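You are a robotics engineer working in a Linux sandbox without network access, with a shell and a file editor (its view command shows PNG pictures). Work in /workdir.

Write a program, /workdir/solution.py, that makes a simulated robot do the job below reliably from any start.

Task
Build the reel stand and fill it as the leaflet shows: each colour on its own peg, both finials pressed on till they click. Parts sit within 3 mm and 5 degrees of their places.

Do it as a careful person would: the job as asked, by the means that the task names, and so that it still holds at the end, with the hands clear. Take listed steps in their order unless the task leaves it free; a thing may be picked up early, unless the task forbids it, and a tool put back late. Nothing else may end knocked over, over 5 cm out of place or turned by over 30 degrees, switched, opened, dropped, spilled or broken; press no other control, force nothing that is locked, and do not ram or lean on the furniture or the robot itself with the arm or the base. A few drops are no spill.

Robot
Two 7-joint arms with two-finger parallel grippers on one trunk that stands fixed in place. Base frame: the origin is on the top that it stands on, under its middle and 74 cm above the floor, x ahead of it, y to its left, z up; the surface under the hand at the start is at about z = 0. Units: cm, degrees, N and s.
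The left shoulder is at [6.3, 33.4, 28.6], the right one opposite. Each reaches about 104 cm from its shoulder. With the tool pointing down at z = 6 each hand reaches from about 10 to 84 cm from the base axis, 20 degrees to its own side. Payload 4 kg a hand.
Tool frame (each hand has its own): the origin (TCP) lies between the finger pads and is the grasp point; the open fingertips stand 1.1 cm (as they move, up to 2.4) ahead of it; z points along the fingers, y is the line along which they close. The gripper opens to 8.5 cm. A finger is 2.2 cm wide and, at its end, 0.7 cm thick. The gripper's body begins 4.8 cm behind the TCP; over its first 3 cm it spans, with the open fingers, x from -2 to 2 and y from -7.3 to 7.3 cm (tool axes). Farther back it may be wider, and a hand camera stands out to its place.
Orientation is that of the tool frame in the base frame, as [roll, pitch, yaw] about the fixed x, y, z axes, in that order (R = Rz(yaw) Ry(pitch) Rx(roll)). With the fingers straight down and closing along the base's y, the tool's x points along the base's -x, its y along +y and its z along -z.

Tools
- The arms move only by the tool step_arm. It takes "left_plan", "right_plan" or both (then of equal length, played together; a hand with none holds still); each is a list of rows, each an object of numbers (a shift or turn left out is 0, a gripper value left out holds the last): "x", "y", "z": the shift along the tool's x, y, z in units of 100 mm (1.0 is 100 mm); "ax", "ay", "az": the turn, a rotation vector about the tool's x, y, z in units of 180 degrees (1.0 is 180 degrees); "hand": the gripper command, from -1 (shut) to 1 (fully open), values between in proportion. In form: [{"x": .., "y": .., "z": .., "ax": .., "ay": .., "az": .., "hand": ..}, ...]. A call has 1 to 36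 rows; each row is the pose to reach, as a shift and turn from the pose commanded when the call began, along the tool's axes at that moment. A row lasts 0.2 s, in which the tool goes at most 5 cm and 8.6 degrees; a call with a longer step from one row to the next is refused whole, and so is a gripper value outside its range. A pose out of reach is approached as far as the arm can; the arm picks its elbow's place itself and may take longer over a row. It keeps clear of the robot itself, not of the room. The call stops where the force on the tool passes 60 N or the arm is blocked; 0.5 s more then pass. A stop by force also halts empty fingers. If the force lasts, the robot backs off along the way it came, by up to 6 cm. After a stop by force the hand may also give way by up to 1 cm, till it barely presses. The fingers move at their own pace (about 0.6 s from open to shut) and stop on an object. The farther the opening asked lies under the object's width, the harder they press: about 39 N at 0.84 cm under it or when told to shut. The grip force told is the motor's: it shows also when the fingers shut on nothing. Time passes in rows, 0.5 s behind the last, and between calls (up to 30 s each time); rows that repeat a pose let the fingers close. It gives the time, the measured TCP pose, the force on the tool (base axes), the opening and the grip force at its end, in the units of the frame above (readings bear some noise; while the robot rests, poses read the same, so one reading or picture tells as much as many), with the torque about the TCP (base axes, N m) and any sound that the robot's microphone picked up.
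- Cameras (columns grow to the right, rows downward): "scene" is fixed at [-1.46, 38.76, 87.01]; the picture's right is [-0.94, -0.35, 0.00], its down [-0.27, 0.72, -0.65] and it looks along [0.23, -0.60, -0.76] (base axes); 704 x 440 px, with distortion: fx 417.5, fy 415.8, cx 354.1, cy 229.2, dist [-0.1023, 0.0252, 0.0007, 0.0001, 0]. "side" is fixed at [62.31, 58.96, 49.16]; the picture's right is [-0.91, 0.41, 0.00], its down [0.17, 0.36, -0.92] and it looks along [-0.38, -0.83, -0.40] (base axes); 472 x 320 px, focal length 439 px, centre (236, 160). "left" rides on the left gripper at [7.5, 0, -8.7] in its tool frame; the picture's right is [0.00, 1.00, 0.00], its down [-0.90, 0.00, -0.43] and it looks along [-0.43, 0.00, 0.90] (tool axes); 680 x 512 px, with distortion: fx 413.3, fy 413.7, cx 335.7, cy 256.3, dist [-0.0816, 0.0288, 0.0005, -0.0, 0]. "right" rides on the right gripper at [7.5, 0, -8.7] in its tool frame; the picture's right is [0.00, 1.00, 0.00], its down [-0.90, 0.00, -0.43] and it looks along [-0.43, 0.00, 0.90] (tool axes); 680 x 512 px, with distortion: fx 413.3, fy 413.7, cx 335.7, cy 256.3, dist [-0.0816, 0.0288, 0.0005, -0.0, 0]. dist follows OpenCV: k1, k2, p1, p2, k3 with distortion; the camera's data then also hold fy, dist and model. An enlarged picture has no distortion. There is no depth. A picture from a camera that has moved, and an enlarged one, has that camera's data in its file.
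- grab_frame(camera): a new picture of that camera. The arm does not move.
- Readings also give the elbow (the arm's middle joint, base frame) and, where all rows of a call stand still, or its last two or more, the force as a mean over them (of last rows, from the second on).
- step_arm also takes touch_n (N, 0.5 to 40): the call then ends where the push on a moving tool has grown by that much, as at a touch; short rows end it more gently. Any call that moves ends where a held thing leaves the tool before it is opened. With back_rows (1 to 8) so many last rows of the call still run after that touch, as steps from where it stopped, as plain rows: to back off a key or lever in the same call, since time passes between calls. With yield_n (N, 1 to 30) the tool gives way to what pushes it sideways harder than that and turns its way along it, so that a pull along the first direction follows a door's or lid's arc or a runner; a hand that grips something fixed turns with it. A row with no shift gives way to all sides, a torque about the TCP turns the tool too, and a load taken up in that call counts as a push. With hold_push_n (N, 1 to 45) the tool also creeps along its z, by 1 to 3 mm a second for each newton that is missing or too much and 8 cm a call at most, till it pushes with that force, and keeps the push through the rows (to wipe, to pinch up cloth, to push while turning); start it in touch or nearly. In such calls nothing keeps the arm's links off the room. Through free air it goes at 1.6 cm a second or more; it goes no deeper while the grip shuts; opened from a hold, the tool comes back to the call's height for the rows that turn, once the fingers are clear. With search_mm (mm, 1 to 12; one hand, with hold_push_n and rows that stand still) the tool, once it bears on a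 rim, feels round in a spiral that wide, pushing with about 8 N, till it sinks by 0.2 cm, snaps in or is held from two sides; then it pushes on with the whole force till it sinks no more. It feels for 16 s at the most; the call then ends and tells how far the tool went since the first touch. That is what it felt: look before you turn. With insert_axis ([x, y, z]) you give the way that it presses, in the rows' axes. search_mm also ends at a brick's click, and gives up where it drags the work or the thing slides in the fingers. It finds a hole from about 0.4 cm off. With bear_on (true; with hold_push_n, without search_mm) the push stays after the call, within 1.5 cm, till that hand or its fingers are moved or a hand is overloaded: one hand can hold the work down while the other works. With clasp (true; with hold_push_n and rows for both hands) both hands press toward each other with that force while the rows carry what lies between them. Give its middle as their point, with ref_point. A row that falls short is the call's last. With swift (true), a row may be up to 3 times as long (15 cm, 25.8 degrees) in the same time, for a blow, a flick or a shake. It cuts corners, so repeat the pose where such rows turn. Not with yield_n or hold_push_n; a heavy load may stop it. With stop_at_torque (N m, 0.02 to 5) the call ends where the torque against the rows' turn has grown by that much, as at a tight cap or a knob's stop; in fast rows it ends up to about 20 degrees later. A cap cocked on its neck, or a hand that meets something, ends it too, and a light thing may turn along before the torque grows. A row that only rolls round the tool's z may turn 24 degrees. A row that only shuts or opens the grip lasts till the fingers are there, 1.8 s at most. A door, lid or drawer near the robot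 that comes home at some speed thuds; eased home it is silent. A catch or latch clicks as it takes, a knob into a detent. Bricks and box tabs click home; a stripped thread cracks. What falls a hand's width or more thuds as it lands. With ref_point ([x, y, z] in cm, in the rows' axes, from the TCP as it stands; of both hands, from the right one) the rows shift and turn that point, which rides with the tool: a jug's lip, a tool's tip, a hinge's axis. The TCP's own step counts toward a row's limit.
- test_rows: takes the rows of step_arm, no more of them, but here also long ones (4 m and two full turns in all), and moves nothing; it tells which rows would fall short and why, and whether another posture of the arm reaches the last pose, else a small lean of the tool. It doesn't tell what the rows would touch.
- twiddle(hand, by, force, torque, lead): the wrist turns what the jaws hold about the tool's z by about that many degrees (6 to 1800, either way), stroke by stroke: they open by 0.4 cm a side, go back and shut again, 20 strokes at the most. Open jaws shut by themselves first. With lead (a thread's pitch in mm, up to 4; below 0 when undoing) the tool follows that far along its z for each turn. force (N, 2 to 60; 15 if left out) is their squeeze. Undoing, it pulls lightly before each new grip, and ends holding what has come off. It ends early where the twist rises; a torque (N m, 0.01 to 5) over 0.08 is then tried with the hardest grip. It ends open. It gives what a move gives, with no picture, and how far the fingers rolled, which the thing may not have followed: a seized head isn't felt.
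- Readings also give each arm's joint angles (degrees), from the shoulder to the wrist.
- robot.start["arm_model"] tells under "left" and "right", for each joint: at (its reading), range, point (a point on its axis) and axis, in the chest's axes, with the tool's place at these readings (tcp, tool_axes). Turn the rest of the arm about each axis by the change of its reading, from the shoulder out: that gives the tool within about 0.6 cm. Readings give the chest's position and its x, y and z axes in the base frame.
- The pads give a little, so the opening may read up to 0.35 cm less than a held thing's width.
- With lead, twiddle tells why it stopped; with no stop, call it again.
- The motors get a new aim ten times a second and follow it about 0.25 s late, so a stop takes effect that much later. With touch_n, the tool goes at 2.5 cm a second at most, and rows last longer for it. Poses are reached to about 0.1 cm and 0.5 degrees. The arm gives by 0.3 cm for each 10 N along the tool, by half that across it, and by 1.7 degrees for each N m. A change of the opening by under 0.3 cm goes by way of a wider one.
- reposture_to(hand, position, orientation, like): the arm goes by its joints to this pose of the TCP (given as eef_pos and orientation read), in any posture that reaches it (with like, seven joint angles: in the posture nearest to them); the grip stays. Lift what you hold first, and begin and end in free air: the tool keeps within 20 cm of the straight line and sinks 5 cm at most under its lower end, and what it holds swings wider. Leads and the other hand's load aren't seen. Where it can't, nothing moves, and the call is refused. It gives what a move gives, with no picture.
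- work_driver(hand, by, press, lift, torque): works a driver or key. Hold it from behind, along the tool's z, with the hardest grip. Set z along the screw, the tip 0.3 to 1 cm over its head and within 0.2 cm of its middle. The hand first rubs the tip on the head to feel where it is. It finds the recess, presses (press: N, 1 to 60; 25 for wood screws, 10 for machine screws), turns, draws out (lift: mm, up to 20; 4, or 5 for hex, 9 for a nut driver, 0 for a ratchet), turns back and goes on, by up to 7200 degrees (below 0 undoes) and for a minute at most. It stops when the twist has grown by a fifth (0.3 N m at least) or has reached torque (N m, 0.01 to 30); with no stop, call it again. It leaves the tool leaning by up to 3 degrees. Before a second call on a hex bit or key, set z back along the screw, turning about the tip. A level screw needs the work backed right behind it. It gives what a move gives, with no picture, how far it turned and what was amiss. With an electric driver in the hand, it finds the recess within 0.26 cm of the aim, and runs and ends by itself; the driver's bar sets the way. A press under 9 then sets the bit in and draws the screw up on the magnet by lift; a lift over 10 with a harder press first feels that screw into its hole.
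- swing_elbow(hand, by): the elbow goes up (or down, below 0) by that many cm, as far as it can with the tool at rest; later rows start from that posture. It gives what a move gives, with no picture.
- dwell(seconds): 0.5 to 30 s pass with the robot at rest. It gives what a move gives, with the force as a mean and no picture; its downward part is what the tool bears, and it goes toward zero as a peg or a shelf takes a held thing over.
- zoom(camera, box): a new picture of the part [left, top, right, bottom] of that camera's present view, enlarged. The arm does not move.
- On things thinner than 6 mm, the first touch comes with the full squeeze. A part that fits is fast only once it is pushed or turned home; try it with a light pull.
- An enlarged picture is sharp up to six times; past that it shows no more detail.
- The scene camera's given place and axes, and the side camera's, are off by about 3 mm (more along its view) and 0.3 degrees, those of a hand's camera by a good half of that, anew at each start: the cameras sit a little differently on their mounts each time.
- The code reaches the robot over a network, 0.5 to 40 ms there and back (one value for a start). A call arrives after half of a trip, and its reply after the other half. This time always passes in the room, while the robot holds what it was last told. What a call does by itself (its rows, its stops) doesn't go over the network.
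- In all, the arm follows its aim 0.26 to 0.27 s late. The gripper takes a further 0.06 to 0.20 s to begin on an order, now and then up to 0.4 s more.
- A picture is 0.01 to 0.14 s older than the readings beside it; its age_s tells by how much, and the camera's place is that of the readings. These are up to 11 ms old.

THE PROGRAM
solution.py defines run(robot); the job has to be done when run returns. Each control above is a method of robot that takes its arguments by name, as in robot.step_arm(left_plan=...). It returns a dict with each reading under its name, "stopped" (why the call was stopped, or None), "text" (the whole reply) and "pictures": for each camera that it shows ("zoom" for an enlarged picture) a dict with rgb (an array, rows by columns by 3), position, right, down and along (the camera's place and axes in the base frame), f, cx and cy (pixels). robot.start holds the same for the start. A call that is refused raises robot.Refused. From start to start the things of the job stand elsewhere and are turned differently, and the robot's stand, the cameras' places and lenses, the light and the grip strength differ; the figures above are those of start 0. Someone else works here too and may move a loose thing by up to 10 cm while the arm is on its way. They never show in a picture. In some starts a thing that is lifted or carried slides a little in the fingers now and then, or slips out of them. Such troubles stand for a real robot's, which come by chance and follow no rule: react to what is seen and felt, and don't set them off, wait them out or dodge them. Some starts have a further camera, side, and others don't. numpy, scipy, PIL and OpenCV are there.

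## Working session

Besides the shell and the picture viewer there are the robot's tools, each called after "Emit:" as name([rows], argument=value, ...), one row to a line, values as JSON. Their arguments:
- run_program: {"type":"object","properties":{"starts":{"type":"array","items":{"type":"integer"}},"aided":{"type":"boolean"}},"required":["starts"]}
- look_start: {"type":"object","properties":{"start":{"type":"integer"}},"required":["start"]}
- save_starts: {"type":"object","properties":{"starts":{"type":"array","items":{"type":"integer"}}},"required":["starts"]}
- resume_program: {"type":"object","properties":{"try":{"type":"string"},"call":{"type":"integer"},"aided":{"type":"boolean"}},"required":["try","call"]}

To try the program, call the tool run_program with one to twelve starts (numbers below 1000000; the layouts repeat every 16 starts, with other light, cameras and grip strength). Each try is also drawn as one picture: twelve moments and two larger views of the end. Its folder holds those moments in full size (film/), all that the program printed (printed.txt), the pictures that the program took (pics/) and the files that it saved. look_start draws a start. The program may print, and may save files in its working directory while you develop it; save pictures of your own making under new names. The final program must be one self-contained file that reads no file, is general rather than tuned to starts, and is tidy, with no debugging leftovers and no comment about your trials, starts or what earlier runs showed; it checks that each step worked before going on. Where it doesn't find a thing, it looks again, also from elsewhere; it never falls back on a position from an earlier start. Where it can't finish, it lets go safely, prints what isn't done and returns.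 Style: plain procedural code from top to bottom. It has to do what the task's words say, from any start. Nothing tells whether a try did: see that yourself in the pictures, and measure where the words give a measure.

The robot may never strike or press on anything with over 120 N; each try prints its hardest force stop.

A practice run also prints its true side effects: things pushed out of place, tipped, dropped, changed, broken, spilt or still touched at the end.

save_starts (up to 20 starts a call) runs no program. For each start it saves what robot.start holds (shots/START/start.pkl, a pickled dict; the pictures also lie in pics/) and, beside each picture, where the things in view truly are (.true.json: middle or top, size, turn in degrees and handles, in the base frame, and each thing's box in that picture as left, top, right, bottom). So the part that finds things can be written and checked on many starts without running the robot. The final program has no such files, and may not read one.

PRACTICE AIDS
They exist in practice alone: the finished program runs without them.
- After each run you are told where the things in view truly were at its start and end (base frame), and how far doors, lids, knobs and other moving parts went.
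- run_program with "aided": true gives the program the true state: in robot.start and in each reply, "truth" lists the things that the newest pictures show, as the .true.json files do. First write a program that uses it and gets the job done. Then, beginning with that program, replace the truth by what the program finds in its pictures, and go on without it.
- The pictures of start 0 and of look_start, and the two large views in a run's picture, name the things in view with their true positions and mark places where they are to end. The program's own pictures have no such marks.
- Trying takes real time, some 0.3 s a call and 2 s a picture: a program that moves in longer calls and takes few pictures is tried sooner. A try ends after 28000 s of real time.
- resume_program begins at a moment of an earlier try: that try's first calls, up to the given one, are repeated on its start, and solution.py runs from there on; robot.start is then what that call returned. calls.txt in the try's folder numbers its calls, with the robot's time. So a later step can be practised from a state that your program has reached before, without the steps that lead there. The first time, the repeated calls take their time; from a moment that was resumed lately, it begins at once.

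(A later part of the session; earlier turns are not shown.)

```bash
cd /workdir && wc -l src/* && cat src/10_geometry* src/15_parts* src/20_arms*
```

```text
   71 src/10_geometry.py
  141 src/15_parts.py
  374 src/20_arms.py
  230 src/30_pictures.py
  369 src/40_finding.py
  149 src/50_survey.py
  138 src/60_planning.py
  168 src/70_handling.py
  169 src/80_begin.py
 1809 total
"""Builds the reel stand and fills it as its leaflet shows.

Lengths are in cm and angles in degrees; a pose is a 4 x 4 matrix. The parts are found in the hand
cameras' pictures by fitting their edges, every grasp and way is checked against a model of the arms
and of the room, and every step is checked by sight before the next one begins.
"""
import cv2
import numpy as np
from scipy.optimize import linear_sum_assignment
from scipy.spatial.distance import cdist
from scipy.spatial.transform import Rotation

# ------------------------------------------------------------------------------------------ poses


def shift(x=0.0, y=0.0, z=0.0):
    pose = np.eye(4)
    pose[:3, 3] = x, y, z
    return pose


def turn(x=0.0, y=0.0, z=0.0):
    """The pose turned by this rotation vector."""
    pose = np.eye(4)
    pose[:3, :3] = cv2.Rodrigues(np.radians([x, y, z]))[0]
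    return pose


def swung(pose, yaw):
    """The pose turned about the upright through its origin."""
    return shift(*pose[:3, 3]) @ turn(z=yaw) @ shift(*-pose[:3, 3]) @ pose


def inverse(pose):
    return np.linalg.inv(pose)


def carry(pose, points):
    return np.asarray(points, float) @ pose[:3, :3].T + pose[:3, 3]


def unit(vectors):
    return vectors / (np.linalg.norm(vectors, axis=-1, keepdims=True) + 1e-12)


def wrap(angle):
    return (angle + 180) % 360 - 180


def bearing(x, y):
    return np.degrees(np.arctan2(y, x))


def turn_of(pose):
    return Rotation.from_matrix(pose[:3, :3]).as_rotvec(degrees=True)


def angle_between(a, b):
    return np.degrees(np.arccos(np.clip(np.sum(unit(np.asarray(a)) * unit(np.asarray(b)), -1), -1, 1)))


def gap_between(a, b):
    return np.linalg.norm(a[:3, 3] - b[:3, 3])


def blend(a, b, share):
    """The pose that lies this share of the straight way from a to b."""
    step = inverse(a) @ b
    return a @ shift(*share * step[:3, 3]) @ turn(*share * turn_of(step))


# ------------------------------------------------------------------------------------------ parts
# A solid is (middle, half sizes, 1 for an upright cylinder or 0 for a box). An edge sample is (point,
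# direction, radius, shade): with a radius it stands for the outline of a round thing about that point,
# and its shade tells which side is the lighter one, if that is known; with half a shade both may be alike.
# The stand's x runs to the right and its y to the back, as seen from its front.

# The reels in the leaflet's order, by rows from the top left, each with its label's tint: the logarithms
# of red over green, of blue over green, and of its brightness over that of the reel's white rim.
TINTS = {"red": (0.96, -0.04, -0.66), "orange": (0.62, -0.68, -0.46), "yellow": (0.18, -1.02, -0.3),
         "green": (-0.49, -0.43, -0.68), "teal": (-0.73, -0.03, -0.53), "blue": (-0.16, 0.54, -0.64),
         "purple": (0.39, 0.55, -0.54), "pink": (0.45, 0.12, -0.15), "white": (0.05, -0.06, 0.0),
         "grey": (0.05, -0.06, -0.3), "brown": (0.36, -0.29, -0.78), "black": (0.05, -0.06, -1.0)}
SLOT_X, SLOT_FLOOR, BASE_TOP = 10.5, 1.0, 1.8
STEPS = ((4.0, 7.6), (-1.0, 5.1), (-6.0, 2.6))
POST_Y, POST_TOP, PIN_TOP, PIN_LENGTH = 7.5, 13.55, 16.8, 1.6
PEGS_X = (-6.9, -2.3, 2.3, 6.9)
RAIL_TOP, PEG_TOP, BAR_TOP, REEL_TOP, REEL_RADIUS = 1.2, 4.4, 2.2, 4.4, 1.45


def box(x0, x1, y0, y1, z0, z1):
    return [(x0 + x1) / 2, (y0 + y1) / 2, (z0 + z1) / 2, (x1 - x0) / 2, (y1 - y0) / 2, (z1 - z0) / 2, 0]


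def cylinder(x, y, radius, z0, z1):
    return [x, y, (z0 + z1) / 2, radius, radius, (z1 - z0) / 2, 1]


def line(a, b, spacing=0.4, radius=0.0, shade=0):
    a, b = np.array(a, float), np.array(b, float)
    count = max(2, int(round(np.linalg.norm(b - a) / spacing)))
    return np.array([[*a + (i + 0.5) / count * (b - a), *unit(b - a), radius, shade] for i in range(count)])


def oblong(x0, x1, y0, y1, z, shade=0):
    corners = [(x0, y0, z), (x1, y0, z), (x1, y1, z), (x0, y1, z)]
    return np.vstack([line(corners[i - 1], corners[i], 0.5 if size > 6 else 0.25, shade=shade)
                      for i, size in enumerate((y1 - y0, x1 - x0) * 2)])


def ring(x, y, z, radius, count, shade=0, bulge=0.0):
    return np.array([[x + radius * np.cos(a), y + radius * np.sin(a), z, -np.sin(a), np.cos(a), 0, bulge, shade]
                     for a in np.arange(count) * 2 * np.pi / count])


def rod(x, y, radius, z0, z1):
    return np.vstack([line((x, y, z0), (x, y, z1), 0.25, side * radius) for side in (-1, 1)])


def peg(x, y, radius, z0, z1):
    return np.vstack([rod(x, y, radius, z0, z1 - 0.2), ring(x, y, z0, radius, 8), ring(x, y, z1, radius - 0.1, 8)])


def ball(z, radius, count):
    slopes, angles = np.linspace(-0.95, 0.95, count), 2.39996 * np.arange(count)
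    return np.array([[0, 0, z, np.sqrt(1 - s * s) * np.cos(a), np.sqrt(1 - s * s) * np.sin(a), s, radius, 0]
                     for s, a in zip(slopes, angles)])


def both_faces(edges, top):
    """These edges of a part, and their like on its underside."""
    return np.vstack([edges, edges * [1, 1, -1, 1, 1, 1, 1, -1] + [0, 0, top, 0, 0, 0, 0, 0]])


def slat(half, top, bore):
    face = [oblong(-11.99, 11.99, -half, half, top)] + [ring(x, 0, top, bore, 12, -1) for x in (-SLOT_X, SLOT_X)]
    return np.vstack([both_faces(np.vstack(face), top)]
                     + [line((x, y, 0), (x, y, top)) for x in (-11.99, 11.99) for y in (-half, half)])


SOLIDS = {
    "base": np.array([box(-12.5, 12.5, -9.7, 9.7, 0, BASE_TOP)]),
    "leaflet": np.array([box(x + 0.6, 16, -20.9, 20.9, 0, 1.73 * x + 1) for x in np.arange(0, 15.5, 1.25)]),
    "cheek": np.array([box(-0.885, 0.885, y - 2.5, 8.5, 0, z) for y, z in STEPS]
                      + [box(-0.885, 0.885, 6.5, 8.5, 0, POST_TOP), cylinder(0, POST_Y, 0.3, POST_TOP, PIN_TOP - 0.15)]
                      + [cylinder(0, y, 0.3, z, z + PIN_LENGTH - 0.15) for y, z in STEPS]),
    "rail": np.array([box(-12, 12, -1.8, 1.8, 0, RAIL_TOP)]
                     + [cylinder(x, 0, 0.275, RAIL_TOP, PEG_TOP - 0.15) for x in PEGS_X]),
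    "bar": np.array([box(-12, 12, -0.9, 0.9, 0, BAR_TOP)]),
    "reel": np.array([cylinder(0, 0, 1.37, 0, REEL_TOP)] + [cylinder(0, 0, 1.43, z, z + 0.22) for z in (0, REEL_TOP - 0.22)]),
    "finial": np.array([cylinder(0, 0, 0.89, 0, 2.38), cylinder(0, 0, 1.06, 1.55, 2.05), cylinder(0, 0, 0.5, 2.3, 2.64)]),
}
PROFILE = ([(8.5, 0), (-8.5, 0)] + [(y + end, z) for y, z in STEPS[::-1] for end in (-2.5, 2.5)]
           + [(6.5, POST_TOP), (8.5, POST_TOP)])
EDGES = {
    "base": np.vstack([oblong(-12.47, 12.47, -9.67, 9.67, BASE_TOP, 1)]
                      + [oblong(x - 0.98, x + 0.98, -8.57, 8.57, BASE_TOP, -1) for x in (-SLOT_X, SLOT_X)]),
    "leaflet": np.vstack([line((0, -21, 0.2), (0, 21, 0.2), 0.6, shade=-1)]
                         + [line((0, y, 0.2), (9, y, 15.8), 0.8) for y in (-21, 21)]),
    "cheek": np.vstack([line((x, *PROFILE[i - 1]), (x, *PROFILE[i])) for i in range(10) for x in (-0.875, 0.875)]
                       + [line((-0.8, *PROFILE[i]), (0.8, *PROFILE[i]), 0.25) for i in (0, 1, 2, 4, 6, 8, 9)]
                       + [peg(0, y, 0.3, z, z + PIN_LENGTH) for y, z in STEPS] + [peg(0, POST_Y, 0.3, POST_TOP, PIN_TOP)]),
    "rail": np.vstack([slat(1.79, RAIL_TOP, 0.375)] + [peg(x, 0, 0.275, RAIL_TOP, PEG_TOP) for x in PEGS_X]),
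    "bar": slat(0.897, BAR_TOP, 0.39),
    "reel": np.vstack([ring(0, 0, z, 1.29, 40, 1, 0.17) for z in (0.1, REEL_TOP - 0.1)] + [rod(0, 0, 1.375, 0.5, 3.9)]
                      + [both_faces(ring(0, 0, z, radius, count, shade), REEL_TOP) for z, radius, count, shade in
                         ((REEL_TOP, 1.34, 20, -0.5), (REEL_TOP, 0.515, 12, 0.5), (REEL_TOP, 0.37, 16, -1), (0.33, 1.38, 28, -0.5))]),
    "finial": np.vstack([ball(1.8, 1.1, 60), ring(0, 0, 0, 0.89, 32), rod(0, 0, 0.9, 0.1, 1.1)]),
}
# The edges of the fully open fingers, in the tool's frame.
FINGER_EDGES = np.vstack([line((x0, side * y0, z0), (x1, side * y1, z1), 0.1) for side in (-1, 1)
                          for x0, x1, y0, y1, z0, z1 in
                          ((1.06, 1.06, 4.42, 4.88, 0.838, 0.838), (1.06, 1.06, 4.5, 4.88, -2.577, -2.577),
                           (1.06, 1.06, 4.95, 4.95, -2.4, 0.7), (-1.06, -1.06, 4.241, 4.241, -2.3, 0.6),
                           (-0.7, 0.7, 4.286, 4.286, 1.19, 1.19))])

COUNTS = {"base": 1, "leaflet": 1, "cheek": 2, "rail": 3, "bar": 1, "reel": 12, "finial": 2}
ROUND = ("reel", "finial")
# The moves that leave a part looking the same.
SPINS = [turn(z=spin) for spin in range(0, 360, 15)]
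TWINS = {"cheek": np.array(SPINS[:1]), "rail": np.array(SPINS[::12]), "bar": np.array(SPINS[::12]), "finial": np.array(SPINS),
         "reel": np.array(SPINS + [shift(z=REEL_TOP) @ turn(x=180) @ spin for spin in SPINS])}


def fill(solids):
    """Balls (middle, radius) that fill these solids."""
    balls = []
    for solid in solids:
        radius = solid[3:6].min()
        spans = [np.linspace(radius - half, half - radius, int(np.ceil((half - radius) / max(0.7, radius / 2))) + 1)
                 for half in solid[3:6]]
        offsets = np.stack(np.meshgrid(*spans), -1).reshape(-1, 3)
        balls += [[*solid[:3] + offset, radius] for offset in offsets
                  if not solid[6] or np.hypot(*offset[:2]) + radius < solid[3] + 0.01]
    return np.array(balls)


BALLS = {kind: fill(solids) for kind, solids in SOLIDS.items()}
BALLS["finial"] = np.array([[0, 0, 0.89, 0.89], [0, 0, 1.8, 1.09]])


def resting(kind, attitude, level=0.0):
    """The pose of a part that is turned like this, with its middle over the origin and its lowest point at this level."""
    middles, corners = carry(attitude, BALLS[kind][:, :3]), carry(attitude, EDGES[kind][:, :3])
    x, y, _ = (middles.min(0) + middles.max(0)) / 2
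    return shift(-x, -y, level - min(corners[:, 2].min(), (middles[:, 2] - BALLS[kind][:, 3]).min())) @ attitude


def misfit(kind, pose, goal):
    """How far any point of a part at this pose is from where it would be at the goal."""
    points = BALLS[kind][:, :3]
    return min(np.linalg.norm(carry(pose @ twin, points) - carry(goal, points), axis=1).max() for twin in TWINS[kind])
# ------------------------------------------------------------------------------------------ arm model

SIDES = {"left": 1, "right": -1}
OTHER = {"left": "right", "right": "left"}
UPPER_ARM, FOREARM, HAND_LENGTH, FULL_OPENING = 42.08, 31.44, 30.95, 8.5
JOINT_LOW = np.array([-165, -35, -170, 14, -120, 14, -167])
JOINT_HIGH = np.array([165, 110, 170, 141, 120, 113, 167])
DOWNWARD = turn(x=180)
MOUNT = shift(7.5, 0, -8.7) @ turn(y=-25.5) @ turn(z=90)
TRUNK = np.array([cylinder(0, 0, 6.0, 0, 11), box(-11, 5, -4, 4, 6, 13), cylinder(-1, 0, 3.5, 0, 100)]
                 + [solid for y in (-33, 33) for solid in
                    (cylinder(6, y, 5.0, 0, 22), cylinder(6, y, 7.5, 21, 34), box(0, 6, y - 2.8, y + 2.8, 2, 11))])

# A small step in each of a pose's polar numbers (see to_polar).
< truncated lines 269-326 >
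...inspace(0, 1, 5):
            finger.append([(0.7 + 0.6 * s) * x, (half + 2.6) * (1 - s) + 6.2 * s, tip - 5.2 - 4.5 * s, 0.75])
            finger.append([(0.9 + 0.4 * s) * x, (half + 0.4) * (1 - s) + 1.4 * s, tip - 5.6 - 4.0 * s, 0.7])
    finger = np.array(finger)
    palm = [[0, y, z, 1.7] for y, z in ((-0.8, -6.5), (0.8, -6.5), (-2.6, -8.5), (2.6, -8.5))]
    return np.vstack([finger, finger * [1, -1, 1, 1], palm])


HAND_BALLS = np.array([[0, 0, -z, 4.7] for z in (12.5, 16, 20, 24)]
                      + [[-4.2, y, -z, 1.7] for y in (-0.8, 0.8) for z in (9.2, 11.4)]
                      + [[8.1, 0, -10, 2.7], [5.3, 0, -11.4, 1.5], [0, 0, -28, 6], [0, 0, -31, 7]]
                      + [[5.6, y, -15.5, 3.6] for y in (-2.2, 2.2)])


def carried_balls(pose, balls):
    return np.c_[carry(pose, balls[:, :3]), balls[:, 3]]


def link_middles(hand, elbows, wrists):
    shares = np.linspace(0, 1, 7)[1:, None, None]
    return np.concatenate([shoulder(hand) + shares[2:] * (elbows - shoulder(hand)),
                           elbows + shares * (wrists - elbows)]).swapaxes(0, 1)


def arm_balls(hand, pose=None):
    """The whole arm with its tool at this pose, or as it stands now."""
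    elbows = ARMS[hand]["elbow"][None] if pose is None else postures(hand, pose[None])[1]
    pose = hand_pose(hand) if pose is None else pose
    links = link_middles(hand, elbows, carry(pose, [[0, 0, -HAND_LENGTH]]))[0]
    gripper = np.vstack([HAND_BALLS, [[0, y, z, 3.5] for y in (-4, 4) for z in (-1, -6)]])
    return np.vstack([np.c_[links, np.full(len(links), 6.5)], carried_balls(pose, gripper)])


def distance_to(pose, solids, points):
    """The distance of each point from the nearest of these solids."""
    local = (points - pose[:3, 3]) @ pose[:3, :3]
    nearest = np.full(points.shape[:-1], np.inf)
    for solid in solids:
        x, y, z = (np.abs(local[..., i] - solid[i]) for i in range(3))
        outside = [np.hypot(x, y) - solid[3], z - solid[5]] if solid[6] else [x - solid[3], y - solid[4], z - solid[5]]
        distance = np.sqrt(sum(np.maximum(o, 0) ** 2 for o in outside)) + np.minimum(np.maximum.reduce(outside), 0)
        nearest = np.minimum(nearest, distance)
    return nearest


def bodies(but=()):
    """Pose and solids of every part that stands or lies somewhere."""
    return [(thing["pose"], SOLIDS[thing["kind"]]) for thing in THINGS
            if thing["state"] in ("loose", "placed") and not any(thing is one for one in but)]


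def held_bodies():
    return [(hand_pose(hand) @ arm["holds"]["in_hand"], SOLIDS[arm["holds"]["kind"]])
            for hand, arm in ARMS.items() if arm["holds"] is not None]


def obstacles(but=()):
    """All that hands and loads keep clear of, apart from the arms."""
    return bodies(but) + WORLD["walls"] + WORLD["bounds"] + WORLD["unknown"] + [(np.eye(4), solid[None]) for solid in TRUNK]


def clearance(hand, poses, opening, load=None, but=()):
    """For each pose, how near arm, hand and load come to anything (6 at most)."""
    balls = np.vstack([finger_balls(opening), HAND_BALLS] + ([] if load is None else [load]))
    _, elbows, wrists = postures(hand, poses)
    links = link_middles(hand, elbows, wrists)
    points = np.concatenate([balls[:, :3] @ poses[:, :3, :3].swapaxes(1, 2) + poses[:, None, :3, 3], links], 1)
    radii = np.broadcast_to(np.r_[balls[:, 3], np.full(links.shape[1], 6.5)], points.shape[:2])
    gaps = np.where((radii > 0.45) | (points[..., 2] < radii), np.minimum(points[..., 2] - radii, 6.0), 6.0)
    other_arm = [(np.eye(4), np.array([cylinder(x, y, r, z - 0.8 * r, z + 0.8 * r)]))
                 for x, y, z, r in arm_balls(OTHER[hand]) if OTHER[hand] not in but]
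    for pose, solids in obstacles(but) + other_arm:
        middles, spans = carry(pose, solids[:, :3]), solids[:, 3:6] @ np.abs(pose[:3, :3]).T
        low, high, slack = (middles - spans).min(0), (middles + spans).max(0), radii + gaps.min(1, keepdims=True)
        near = np.logical_and.reduce([(points[..., i] + slack > low[i]) & (points[..., i] - slack < high[i])
                                      for i in range(3)])
        gaps[near] = np.minimum(gaps[near], distance_to(pose, solids, points[near]) - radii[near])
    return gaps.min(1)


# ------------------------------------------------------------------------------------------ moving


class Slipped(Exception):
    """The held part has left the fingers of the hand that is named."""


def note(reply):
    """Takes the readings of a reply into what is known of the arms and of what they hold."""
    for hand, arm in ARMS.items():
        arm["reading"] = shift(*reply[hand + "_eef_pos"])
        arm["reading"][:3, :3] = Rotation.from_euler("xyz", reply[hand + "_orientation"], degrees=True).as_matrix()
        arm.update(joints=np.array(reply[hand + "_joint angles"]), elbow=np.array(reply[hand + "_elbow"]),
                   opening=reply[hand + "_grip_width"])
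    for hand, arm in ARMS.items():
        thing = arm["holds"]
        if thing is not None and "snap" in str(reply.get("heard")):
            thing["clicked"] = True
        if thing is not None and arm["opening"] < 0.8:
            thing.update(state="lost", pose=hand_pose(hand) @ thing["in_hand"], failed=[])
            arm.update(holds=None, aim=arm["reading"])
            raise Slipped(hand)
    return reply


def hand_pose(hand):
    """The tool's pose in the frame in which its camera sees the parts."""
    return shift(*-ARMS[hand]["bias"]) @ ARMS[hand]["reading"]


def follow(robot, hand, poses, opening=None, **options):
    """Moves through these poses, one to a row, and gives the last reply."""
    arm = ARMS[hand]
    for first in range(0, len(poses), 36):
        rows = []
        for pose in poses[first:first + 36]:
            aim = shift(*arm["bias"]) @ pose
            step = inverse(arm["aim"]) @ aim
            rows.append(dict(zip(("x", "y", "z", "ax", "ay", "az"), np.r_[step[:3, 3] / 10, turn_of(step) / 180].tolist())))
            if opening is not None:
                rows[-1]["hand"] = float(np.clip(2 * opening / FULL_OPENING - 1, -1, 1))
        reply = note(robot.step_arm(**{hand + "_plan": rows}, **options))
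        short = gap_between(aim, arm["reading"]) > 1.5 or np.linalg.norm(turn_of(inverse(aim) @ arm["reading"])) > 4
        if reply["stopped"] or short:
            arm["aim"] = arm["reading"]
            break
        arm["aim"] = aim
    return reply


def aimed_pose(hand):
    return shift(*-ARMS[hand]["bias"]) @ ARMS[hand]["aim"]


def paced(poses, pace):
    """Rows along a chain of poses that start and end gently and go pace cm a row at most."""
    costs = [max(gap_between(a, b) / pace, np.linalg.norm(turn_of(inverse(a) @ b)) / min(8.0, 4 * pace))
             for a, b in zip(poses, poses[1:])]
    marks = np.r_[0, np.cumsum(np.array(costs) + 1e-6)]
    count = 1
    while True:
        speeds = np.minimum(1, np.minimum(np.arange(count) + 0.7, np.arange(count)[::-1] + 0.5) / 3)
        if speeds.sum() >= marks[-1]:
            break
        count += 1
    places = np.interp(np.cumsum(speeds) / speeds.sum() * marks[-1], marks, np.arange(len(marks)))
    before = np.minimum(places.astype(int), len(poses) - 2)
    return [blend(poses[i], poses[i + 1], place - i) for i, place in zip(before, places)]


def glide(robot, hand, goal, pace=2.0, **options):
    """Moves straight to the goal."""
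    return follow(robot, hand, paced([aimed_pose(hand), goal], pace), **options)


def set_opening(robot, hand, opening):
    return follow(robot, hand, [aimed_pose(hand)] * 3, opening)


def settle(robot, hand, goal, swing=60):
    """Goes to a near pose by the joints, which ends more exactly than rows do and keeps the elbow up.

    The joints swing by so many degrees at most toward that posture. False if the arm is stopped.
    """
    arm = ARMS[hand]
    aim = shift(*arm["bias"]) @ goal
    ahead = postures(hand, aim[None])[0][0] - arm["joints"]
    like = arm["joints"] + ahead * min(1, swing / np.abs(ahead).max())
    try:
        reply = note(robot.reposture_to(
            hand=hand, position=aim[:3, 3].tolist(), like=like.tolist(),
            orientation=Rotation.from_matrix(aim[:3, :3]).as_euler("xyz", degrees=True).tolist()))
        arm["aim"] = arm["reading"] if reply["stopped"] else aim
    except robot.Refused:
        reply = glide(robot, hand, goal, 1.0)
    return not reply["stopped"]


def to_polar(hand, pose, last_joint):
    """A pose as bearing and distance from the arm's foot, height, two tilts, and spin as the wrist counts it."""
    x, y, _ = pose[:3, 3] - shoulder(hand)
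    local = turn(z=-bearing(x, y)) @ pose
    tilt = unit(np.cross([0, 0, -1.0], local[:3, 2])) * angle_between([0, 0, -1.0], local[:3, 2])
    spin = bearing(*(turn(*-tilt) @ local)[:2, 0])
    near = -SIDES[hand] * last_joint
    return np.array([bearing(x, y), np.hypot(x, y), pose[2, 3], tilt[0], tilt[1], near + wrap(spin - near)])


def from_polar(hand, polar):
    return (shift(*shoulder(hand)[:2]) @ turn(z=polar[0]) @ shift(polar[1], 0, polar[2])
            @ turn(polar[3], polar[4]) @ turn(z=polar[5]) @ DOWNWARD)


def polar_ends(hand, goal):
    return (to_polar(hand, aimed_pose(hand), ARMS[hand]["joints"][6]),
            to_polar(hand, goal, postures(hand, goal[None])[0][0, 6]))


def polar_line(a, b, least=0):
    return np.linspace(a, b, int(max(np.abs((b - a) / POLAR_STEP).max(), least)) + 2)


def load_balls(hand):
    thing = ARMS[hand]["holds"]
    return None if thing is None else carried_balls(thing["in_hand"], BALLS[thing["kind"]])


def way_by(hand, a, b, rise, bulge, least_room):
    """Legs (up, over, down) between two polar poses, so high over the lower one as far as the arm reaches that."""
    polars = polar_line(a, b, abs(bulge))
    polars[:, 1] += bulge * np.sin(np.linspace(0, np.pi, len(polars)))
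    over = np.array([from_polar(hand, polar) for polar in polars])
    over[:, 2, 3] = np.maximum(polars[:, 2], min(a[2], b[2]) + rise)
    floors = np.r_[a[2], np.full(len(polars) - 2, min(a[2], b[2])), b[2]]
    for _ in range(30):
        tight = (joint_room(hand, over) < least_room) & (over[:, 2, 3] > floors)
        if not tight.any():
            break
        over[tight, 2, 3] = np.maximum(over[tight, 2, 3] - 1.5, floors[tight])
    up, down = ([shift(z=z - pose[2, 3]) @ pose for z in np.linspace(pose[2, 3], end, int((pose[2, 3] - end) / 2) + 2)]
                for pose, end in ((over[0], a[2]), (over[-1], b[2])))
    return [np.array(up[::-1]), over, np.array(down)]


def winding_way(hand, a, b, free):
    """Legs between two polar poses, found by growing a tree of free lines from each till they meet; or None."""
    def toward(polar, aim):
        polars = polar_line(polar, aim)
        return polars[np.r_[free(polars[1:]), False].argmin()]

    trees, random = [[[a]], [[b]]], np.random.default_rng(0)
    low, high = np.minimum(a, b) - (15, 12, 0, 25, 25, 60), np.maximum(a, b) + (15, 12, 20, 25, 25, 60)
    for count in range(500):
        aim, tips = random.uniform(low, high), []
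        for tree in trees[::(-1) ** count]:
            chain = min(tree, key=lambda chain: np.linalg.norm((chain[-1] - aim) / POLAR_STEP))
            aim = toward(chain[-1], aim)
            tree.append(chain + [aim])
            tips.append(aim)
        if np.allclose(*tips):
            corners, legs = trees[0][-1] + trees[1][-1][-2::-1], [[a, a]]
            while len(corners) > 1:
                reached = max([1] + [i for i, corner in enumerate(corners) if np.allclose(toward(corners[0], corner), corner)])
                legs.append(polar_line(corners[0], corners[reached]))
                corners = corners[reached:]
            return [np.array([from_polar(hand, polar) for polar in leg]) for leg in legs + [[b, b]]]
    return None


def plan_way(hand, goal, opening):
    """The legs of a way to the goal that keeps well clear of things, as plain a one as will do; or None."""
    def free(polars):
        poses = np.array([from_polar(hand, polar) for polar in polars])
        steps = np.abs((polars[:, None] - [a, b]) / POLAR_STEP).max(2)
        return ((joint_room(hand, poses) > least_room)
                & (clearance(hand, poses, opening, load) > np.minimum((least_gaps + 0.12 * steps).min(1), 2.0)))

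    start, load, (a, b) = aimed_pose(hand), load_balls(hand), polar_ends(hand, goal)
    least_gaps = np.minimum(clearance(hand, np.array([start, goal]), opening, load), 0.4) - 0.3
    least_room = min(joint_room(hand, start[None])[0] - 1, -2)
    if least_gaps[1] < -0.3 or joint_room(hand, goal[None])[0] < least_room:
        return None
    detours = sorted((rise + abs(bulge), rise, bulge) for rise in range(0, 44, 4) for bulge in (0, 8, -8, 16, -16))
    best, best_cost = None, np.inf
    for cost, rise, bulge in detours:
        if cost >= best_cost:
            break
        legs = way_by(hand, a, b, rise, bulge, least_room)
        poses = np.concatenate(legs)
        if joint_room(hand, poses).min() < least_room:
            continue
        gaps = clearance(hand, poses, opening, load)
        aside = np.linalg.norm(poses[:, None, :2, 3] - [start[:2, 3], goal[:2, 3]], axis=2)
        over = gaps[len(legs[0]):-len(legs[2])]
        cost += 4 * (np.maximum((4.0 if load is None else 3.0) - over, 0) ** 2).sum()
        if cost < best_cost and (gaps > np.minimum((least_gaps + 0.15 * aside).min(1), 0.5)).all():
            best, best_cost = legs, cost
    return best or winding_way(hand, a, b, free)


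def stops_on(hand, leg, spacing):
    """Poses on a leg, so many cm apart at most, between which the joints swing so little that they stay near it."""
    swings = np.abs(np.diff(postures(hand, leg)[0], axis=0)).max(1)
    lengths = np.maximum(swings / 3.2, np.linalg.norm(np.diff(leg[:, :3, 3], axis=0), axis=1))
    return leg[1:][np.diff(np.cumsum(lengths) // spacing, append=-1) != 0]


def travel(robot, hand, goals, opening=None):
    """Goes to the first of the goals to which there is a free way. False if the arm doesn't arrive at one."""
    for goal in goals:
        legs = plan_way(hand, goal, max(ARMS[hand]["opening"], opening or 0))
        if legs is not None:
            up, *overs, down = legs
            dbg("way", len(overs), float(clearance(hand, np.concatenate(overs), ARMS[hand]["opening"], load_balls(hand)).min()))
            stops = [stop for leg in overs for stop in stops_on(hand, leg, 10 if len(overs) == 1 else 6)]
            return (not follow(robot, hand, paced(up, 3.0), opening)["stopped"]
                    and all(settle(robot, hand, stop) for stop in stops)
                    and (gap_between(down[0], goal) < 0.05 or
                         not follow(robot, hand, paced(down, 3.0))["stopped"] and settle(robot, hand, goal))
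                    and gap_between(hand_pose(hand), goal) < 0.5)
        dbg("no way", hand, aimed_pose(hand)[:3, 3], goal[:3, 3])
    return False
```

```bash
cd /workdir && cat src/60_planning*
```

```text
# ------------------------------------------------------------------------------------------ choosing grasps

HOVER = 9.0
# The ways in which a part can rest on the table. From each, one move can turn it into an earlier one.
RESTS = {kind: [resting(kind, attitude) for attitude in [np.eye(4)] + attitudes] for kind, attitudes in
         {"cheek": [turn(y=90), turn(y=-90)], "rail": [turn(x=90)], "bar": [turn(y=90), turn(x=90)],
          "reel": [turn(y=90)], "finial": [turn(y=83.6)]}.items()}
# Grips on a part in one of its rests: the rest's number, the pads' middle (x, y) from the part's origin, the height of
# their lowest corner, how far they reach past their middle, the camera's sides, the width, and how much it is avoided.
ALONG, ACROSS = (0, 180), (-90, 90)
GRIPS = {
    "cheek": [(0, 0, -0.3, 2.0, 1.5, [-90], 1.8, 0), (0, 0, 0, 3.0, 1.0, [-90], 1.8, 0.1),
              (0, 0, 2.7, 5.2, 1.1, [-90], 1.8, 0.15), (0, 0, POST_Y, 10.8, 1.3, [-90], 1.8, 0.4),
              (0, 0, POST_Y, 10.8, 1.3, ALONG, 2.0, 0.6)]
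    + [(rest, side * x, y, 0.15, 0.5, sides, width, cost) for rest, side in ((1, 1), (2, -1)) for x, y, sides, width, cost in
       ((9.8, POST_Y, ALONG, 2.0, 1.0), (11.8, POST_Y, ALONG, 2.0, 1.1), (2.55, -2.7, ACROSS, 5.1, 1.3))],
    "rail": [(0, x, 0, 0.2, 0.5, [0], 3.6, cost) for x, cost in ((3, 0), (0, 0.2), (-3, 0.5), (8, 1.0), (-8, 1.2))]
    + [(0, x, 0, 1.5, 1.1, [90], 5.15, 0.8 + abs(x) / 15) for x in (0, 4.6, -4.6)]
    + [(1, x, -2.9, 0.3, 1.0, ACROSS, 5.15, 0.8 + abs(x) / 15) for x in (0, 4.6, -4.6)]
    + [(1, x, -0.6, 2.0, 0.8, ALONG, 1.2, 1.1 + abs(x) / 15) for x in (0, 4.6, -4.6, 9, -9)],
    "bar": [(0, 4.6, 0, 0.4, 0.9, [0], 1.8, 0), (0, 7, 0, 0.4, 0.9, [0], 1.8, 0.4), (0, 4.6, 0, 1.2, 0.5, [0], 1.8, 0.5)]
    + [(0, x, 0, 0.3, 0.6, [0], 1.8, 0.9 + abs(x) / 30) for x in (0, -5, 9.5, -9.5)]
    + [(2, x, -1.1, 0.15, 0.5, ALONG, 2.2, 1.0 + abs(x) / 30) for x in (0, 5, -5, 9.5, -9.5)],
    "reel": [(0, 0, 0, 2.0, 1.2, [0], 2.9, 0), (0, 0, 0, 2.8, 0.8, [0], 2.9, 0.2), (1, 2.2, 0, 0.25, 1.0, [0], 2.9, 0.5),
             (1, 3.2, 0, 0.5, 0.7, ALONG, 2.9, 0.6), (1, 2.2, 0, 0.8, 0.7, [90], 4.4, 0.9),
             (1, 4.1, 0, 0.5, 0.6, ALONG, 2.9, 1.1), (1, 2.2, 0, 1.9, 0.4, [90], 4.4, 1.3), (0, 0, 0, 3.5, 0.4, [0], 2.9, 1.3)],
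    "finial": [(0, 0, 0, 0.5, 1.2, [0], 2.16, 0), (0, 0, 0, 1.3, 0.5, [0], 2.16, 0.6), (1, 1.8, 0, 0.05, 0.5, ALONG, 2.16, 0.8),
               (1, 2.3, 0, 0.3, 0.4, ALONG, 2.16, 1.3), (1, 1.3, 0, 0.3, 0.4, ALONG, 2.16, 1.3)],
}
PITCHES = (0, 12, -12, 24, -24, 36, -36, 48, -48, 60, -60)
BEST_PITCH = {"bar": -24}  # From there the camera sees both ends of it.
BEST_HOLD = 1.7


def grasps_of(kind):
    """The tool's poses in a part's frame, each with its cost and its width, the cheapest first."""
    found = []
    for number, x, y, low, reach, sides, width, cost in GRIPS[kind]:
        hand, rest = np.vstack([finger_balls(width + 1), HAND_BALLS]), RESTS[kind][number]
        for heading, pitch in ((heading, pitch) for heading in sides for pitch in PITCHES):
            height = low + reach * np.cos(np.radians(pitch)) + 1.1 * abs(np.sin(np.radians(pitch)))
            pads = tool_pose((x + rest[0, 3], y + rest[1, 3], height), heading, pitch)
            pose = inverse(rest) @ pads @ shift(z=reach - fingertip(width))
            if (distance_to(np.eye(4), SOLIDS[kind], carry(pose, hand[:, :3])) - hand[:, 3]).min() > 0.3:
                found.append((cost + abs(pitch - BEST_PITCH.get(kind, 0)) / 120 + (pitch < 0) * 0.05, width, pose))
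    return sorted(found, key=lambda grasp: grasp[0])


GRASPS = {kind: grasps_of(kind) for kind in GRIPS}


def gaps_above(hand, poses, opening, thing, place):
    """For each pose on the part at this place, the hand's least clearance there and on its way up."""
    chain = np.array([backed_off(pose, height) for pose in poses for height in (0, 1.2, 2.5, 4.5, 6.5, HOVER)])
    gaps = clearance(hand, chain, opening, but=[thing, OTHER[hand]])
    if thing["kind"] not in ROUND:
        balls = np.vstack([finger_balls(opening + 0.5), HAND_BALLS])
        points = balls[:, :3] @ chain[:, :3, :3].swapaxes(1, 2) + chain[:, None, :3, 3]
        gaps[(distance_to(place, SOLIDS[thing["kind"]], points) - balls[:, 3]).min(1) < 0.05] = -1
    return gaps.reshape(len(poses), -1).min(1)


def best_hold(hand, place, grasp, opening, thing):
    """The merit and the twin of the best way to hold a part at this place; the merit is negative if there is none."""
    twins = TWINS[thing["kind"]]
    poses = place @ twins @ grasp
    able = (poses[:, 2, 2] < -0.45) & (np.abs(poses[:, 2, 1]) < 0.72)
    able[able] = joint_room(hand, poses[able]) > 0
    if not able.any():
        return -1, None
    twins, poses = twins[able], poses[able]
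    hovers = np.array([backed_off(pose, HOVER) for pose in poses])
    rooms, gaps = np.minimum(joint_room(hand, poses), joint_room(hand, hovers)), gaps_above(hand, poses, opening, thing, place)
    shown = unhidden(poses[0, :3, 3], (hovers @ MOUNT)[:, :3, 3], bodies([thing]) + [(np.eye(4), TRUNK)], 0.5)
    merits = (2 * np.minimum(gaps, 0.5) + 0.02 * np.minimum(gaps, 3) + 0.3 * shown + 0.05 * np.minimum(rooms, 6)
              + 0.001 * rooms - np.abs(postures(hand, poses)[0][:, 6]) / 3000) * (1 - np.abs(poses[:, 2, 1]) / 2)
    merits[(gaps < 0.05) | (rooms < 0)] = -1
    return merits.max(), twins[merits.argmax()]


def plan_move(thing, start, goal, holds):
    """The best hand and grasp to take a part from one place to another, or None. Holds already rated are kept in holds."""
    best = {"merit": -np.inf}
    for number, (cost, width, grasp) in enumerate(GRASPS[thing["kind"]]):
        for hand in ARMS:
            merit, twins = 2 * BEST_HOLD - 2 * cost - 0.5 * ARMS[hand]["parked"], []
            for place, opening in ((start, width + 0.7), (goal, width + 0.5)):
                if merit > best["merit"] and (hand, number) not in thing["failed"]:
                    key = (place.tobytes(), hand, number, opening)
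                    if key not in holds:
                        holds[key] = best_hold(hand, place, grasp, opening, thing)
                    merit += holds[key][0] - BEST_HOLD if holds[key][0] > 0 else -np.inf
                    twins.append(holds[key][1])
            if len(twins) == 2 and merit > best["merit"]:
                best = {"hand": hand, "width": width, "grasp": grasp, "take_twin": twins[0], "give_twin": twins[1],
                        "merit": merit, "key": (hand, number)}
    return best if "hand" in best else None


def free_spots(thing, rest, near, count):
    """So many poses for a part in this rest on free places of the table, the more the nearer to this point."""
    balls = BALLS[thing["kind"]]
    spots = patch(near[0], near[1], 45, 0)
    spots = spots[(spots[:, 0] > 12) & (spots[:, 0] < 62) & (spots[:, 1] < WORLD["left_end"])]
    turns = [turn(z=yaw) @ rest for yaw in ([0] if thing["kind"] in ROUND and upright(rest) else range(0, 360, 45))]
    poses = np.array([shift(*spot) @ one for spot in spots[np.argsort(np.linalg.norm(spots[:, :2] - near[:2], axis=1))]
                      for one in turns])
    points = balls[:, :3] @ poses[:, :3, :3].swapaxes(1, 2) + poses[:, None, :3, 3]
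    for pose, solids in obstacles([thing]) + [(shift(y=WORLD["left_end"] + 8), np.array([box(-99, 99, 0, 99, -9, 99)]))]:
        free = (distance_to(pose, solids, points) - balls[:, 3]).min(1) > 3
        poses, points = poses[free], points[free]
    return poses[np.unique((np.linspace(0, 1, count, False) ** 2 * len(poses)).astype(int))[:len(poses)]]


def plan_stopover(thing, goal):
    """A spot on the table that brings a part a move nearer to its goal, and the plan to put it there."""
    start, rests, holds = thing["pose"], RESTS[thing["kind"]], {}
    best_merit, best = -np.inf, (None, None)
    for number, rest in enumerate(rests[:1] if upright(start) else rests):
        for rank, spot in enumerate(free_spots(thing, rest, start[:3, 3], 50)):
            plan = plan_move(thing, start, spot, holds)
            merit = -np.inf if plan is None else plan["merit"] - rank / 60 - number
            if merit + 2 * BEST_HOLD <= best_merit:
                continue
            nexts = [shift(*spot[:2, 3]) @ turn(z=yaw) @ earlier for earlier in rests[:number] for yaw in (0, 90, 180, 270)]
            onward = next(filter(None, (plan_move(thing, spot, place, holds) for place in nexts or [goal])), {"merit": -9})
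            if merit + onward["merit"] > best_merit:
                best_merit, best = merit + onward["merit"], (spot, plan)
        if best_merit > (-5 if number else -np.inf):
            break
    return best


def widest_opening(hand, pose, width, thing):
    for extra in (2.4, 1.6, 1.0, 0.7):
        if gaps_above(hand, [pose], width + extra, thing, thing["pose"])[0] > extra / 4:
            break
    return width + extra
```

```bash
cd /workdir && sed -n 10,80p src/20_arms.py
```

```text
TRUNK = np.array([cylinder(0, 0, 6.0, 0, 11), box(-11, 5, -4, 4, 6, 13), cylinder(-1, 0, 3.5, 0, 100)]
                 + [solid for y in (-33, 33) for solid in
                    (cylinder(6, y, 5.0, 0, 22), cylinder(6, y, 7.5, 21, 34), box(0, 6, y - 2.8, y + 2.8, 2, 11))])

# A small step in each of a pose's polar numbers (see to_polar).
POLAR_STEP = np.array([2.5, 2, 2, 5, 5, 6])

# What is known of the arms, of the parts, and of the room around them.
ARMS, THINGS, WORLD = {}, [], {}


def shoulder(hand):
    return np.array([6.0, 33.0 * SIDES[hand], 28.6])


def tool_pose(point, heading, pitch=0.0):
    """The tool with its camera toward heading; with a pitch of 25 the camera looks straight down."""
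    return shift(*point) @ turn(z=heading) @ turn(y=-pitch) @ DOWNWARD


def backed_off(pose, height):
    """The tool's pose drawn back upward, along the faces that it grips."""
    return shift(*height * unit([0, 0, 1] - pose[2, 1] * pose[:3, 1])) @ pose


def postures(hand, poses):
    """Joint angles, elbows and wrists for these tool poses, with the elbow up."""
    wrist = poses[:, :3, 3] - HAND_LENGTH * poses[:, :3, 2]
    reach = wrist - shoulder(hand)
    length = np.linalg.norm(reach, axis=1)
    bend = np.arccos(np.clip((length ** 2 - UPPER_ARM ** 2 - FOREARM ** 2) / (2 * UPPER_ARM * FOREARM), -1, 1))
    swing = np.arctan2(reach[:, 1], reach[:, 0])
    lean = np.arccos(reach[:, 2] / length) - np.arctan2(FOREARM * np.sin(bend), UPPER_ARM + FOREARM * np.cos(bend))
    outward, up = np.c_[np.cos(swing), np.sin(swing), 0 * swing], np.array([0, 0, 1.0])
    elbow = shoulder(hand) + UPPER_ARM * (np.sin(lean)[:, None] * outward + np.cos(lean)[:, None] * up)
    along = np.sin(lean + bend)[:, None] * outward + np.cos(lean + bend)[:, None] * up
    across = np.cross(up, outward)
    rest = np.stack([np.cross(across, along), across, along], 1) @ poses[:, :3, :3]
    side = SIDES[hand]
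    joints = np.c_[-side * swing, lean, 0 * swing, bend, side * np.arctan2(rest[:, 1, 2], rest[:, 0, 2]),
                   np.arccos(np.clip(rest[:, 2, 2], -1, 1)), side * np.arctan2(-rest[:, 2, 1], rest[:, 2, 0])]
    return np.degrees(joints), elbow, wrist


def joint_room(hand, poses):
    """For each pose, how many degrees the tightest joint has left."""
    joints = postures(hand, poses)[0]
    return np.minimum(joints - JOINT_LOW, JOINT_HIGH - joints).min(1)


def fingertip(opening):
    """How far the fingertips stand ahead of the tool's origin."""
    return np.sqrt(5.715 ** 2 - (opening / 2 - 0.5) ** 2) - 3.16


def finger_balls(opening):
    """The fingers and the palm as balls (middle, radius) in the tool's frame."""
    half, tip = opening / 2, fingertip(opening)
    finger = [[x, half + 0.35, tip - z, 0.35] for x in (-0.8, 0, 0.8) for z in np.linspace(0.3, 3.4, 6)]
    finger += [[x, half + 0.95, tip - z, 0.4] for x in (-0.4, 0.4) for z in np.linspace(1.0, 3.6, 5)]
    for x in (-1, 0, 1):
        finger += [[0.7 * x, half + y, tip - z, 0.7] for y, z in ((0.7, 4.4), (1.7, 4.9))]
        for s in np.linspace(0, 1, 5):
            finger.append([(0.7 + 0.6 * s) * x, (half + 2.6) * (1 - s) + 6.2 * s, tip - 5.2 - 4.5 * s, 0.75])
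            finger.append([(0.9 + 0.4 * s) * x, (half + 0.4) * (1 - s) + 1.4 * s, tip - 5.6 - 4.0 * s, 0.7])
    finger = np.array(finger)
    palm = [[0, y, z, 1.7] for y, z in ((-0.8, -6.5), (0.8, -6.5), (-2.6, -8.5), (2.6, -8.5))]
    return np.vstack([finger, finger * [1, -1, 1, 1], palm])


HAND_BALLS = np.array([[0, 0, -z, 4.7] for z in (12.5, 16, 20, 24)]
```

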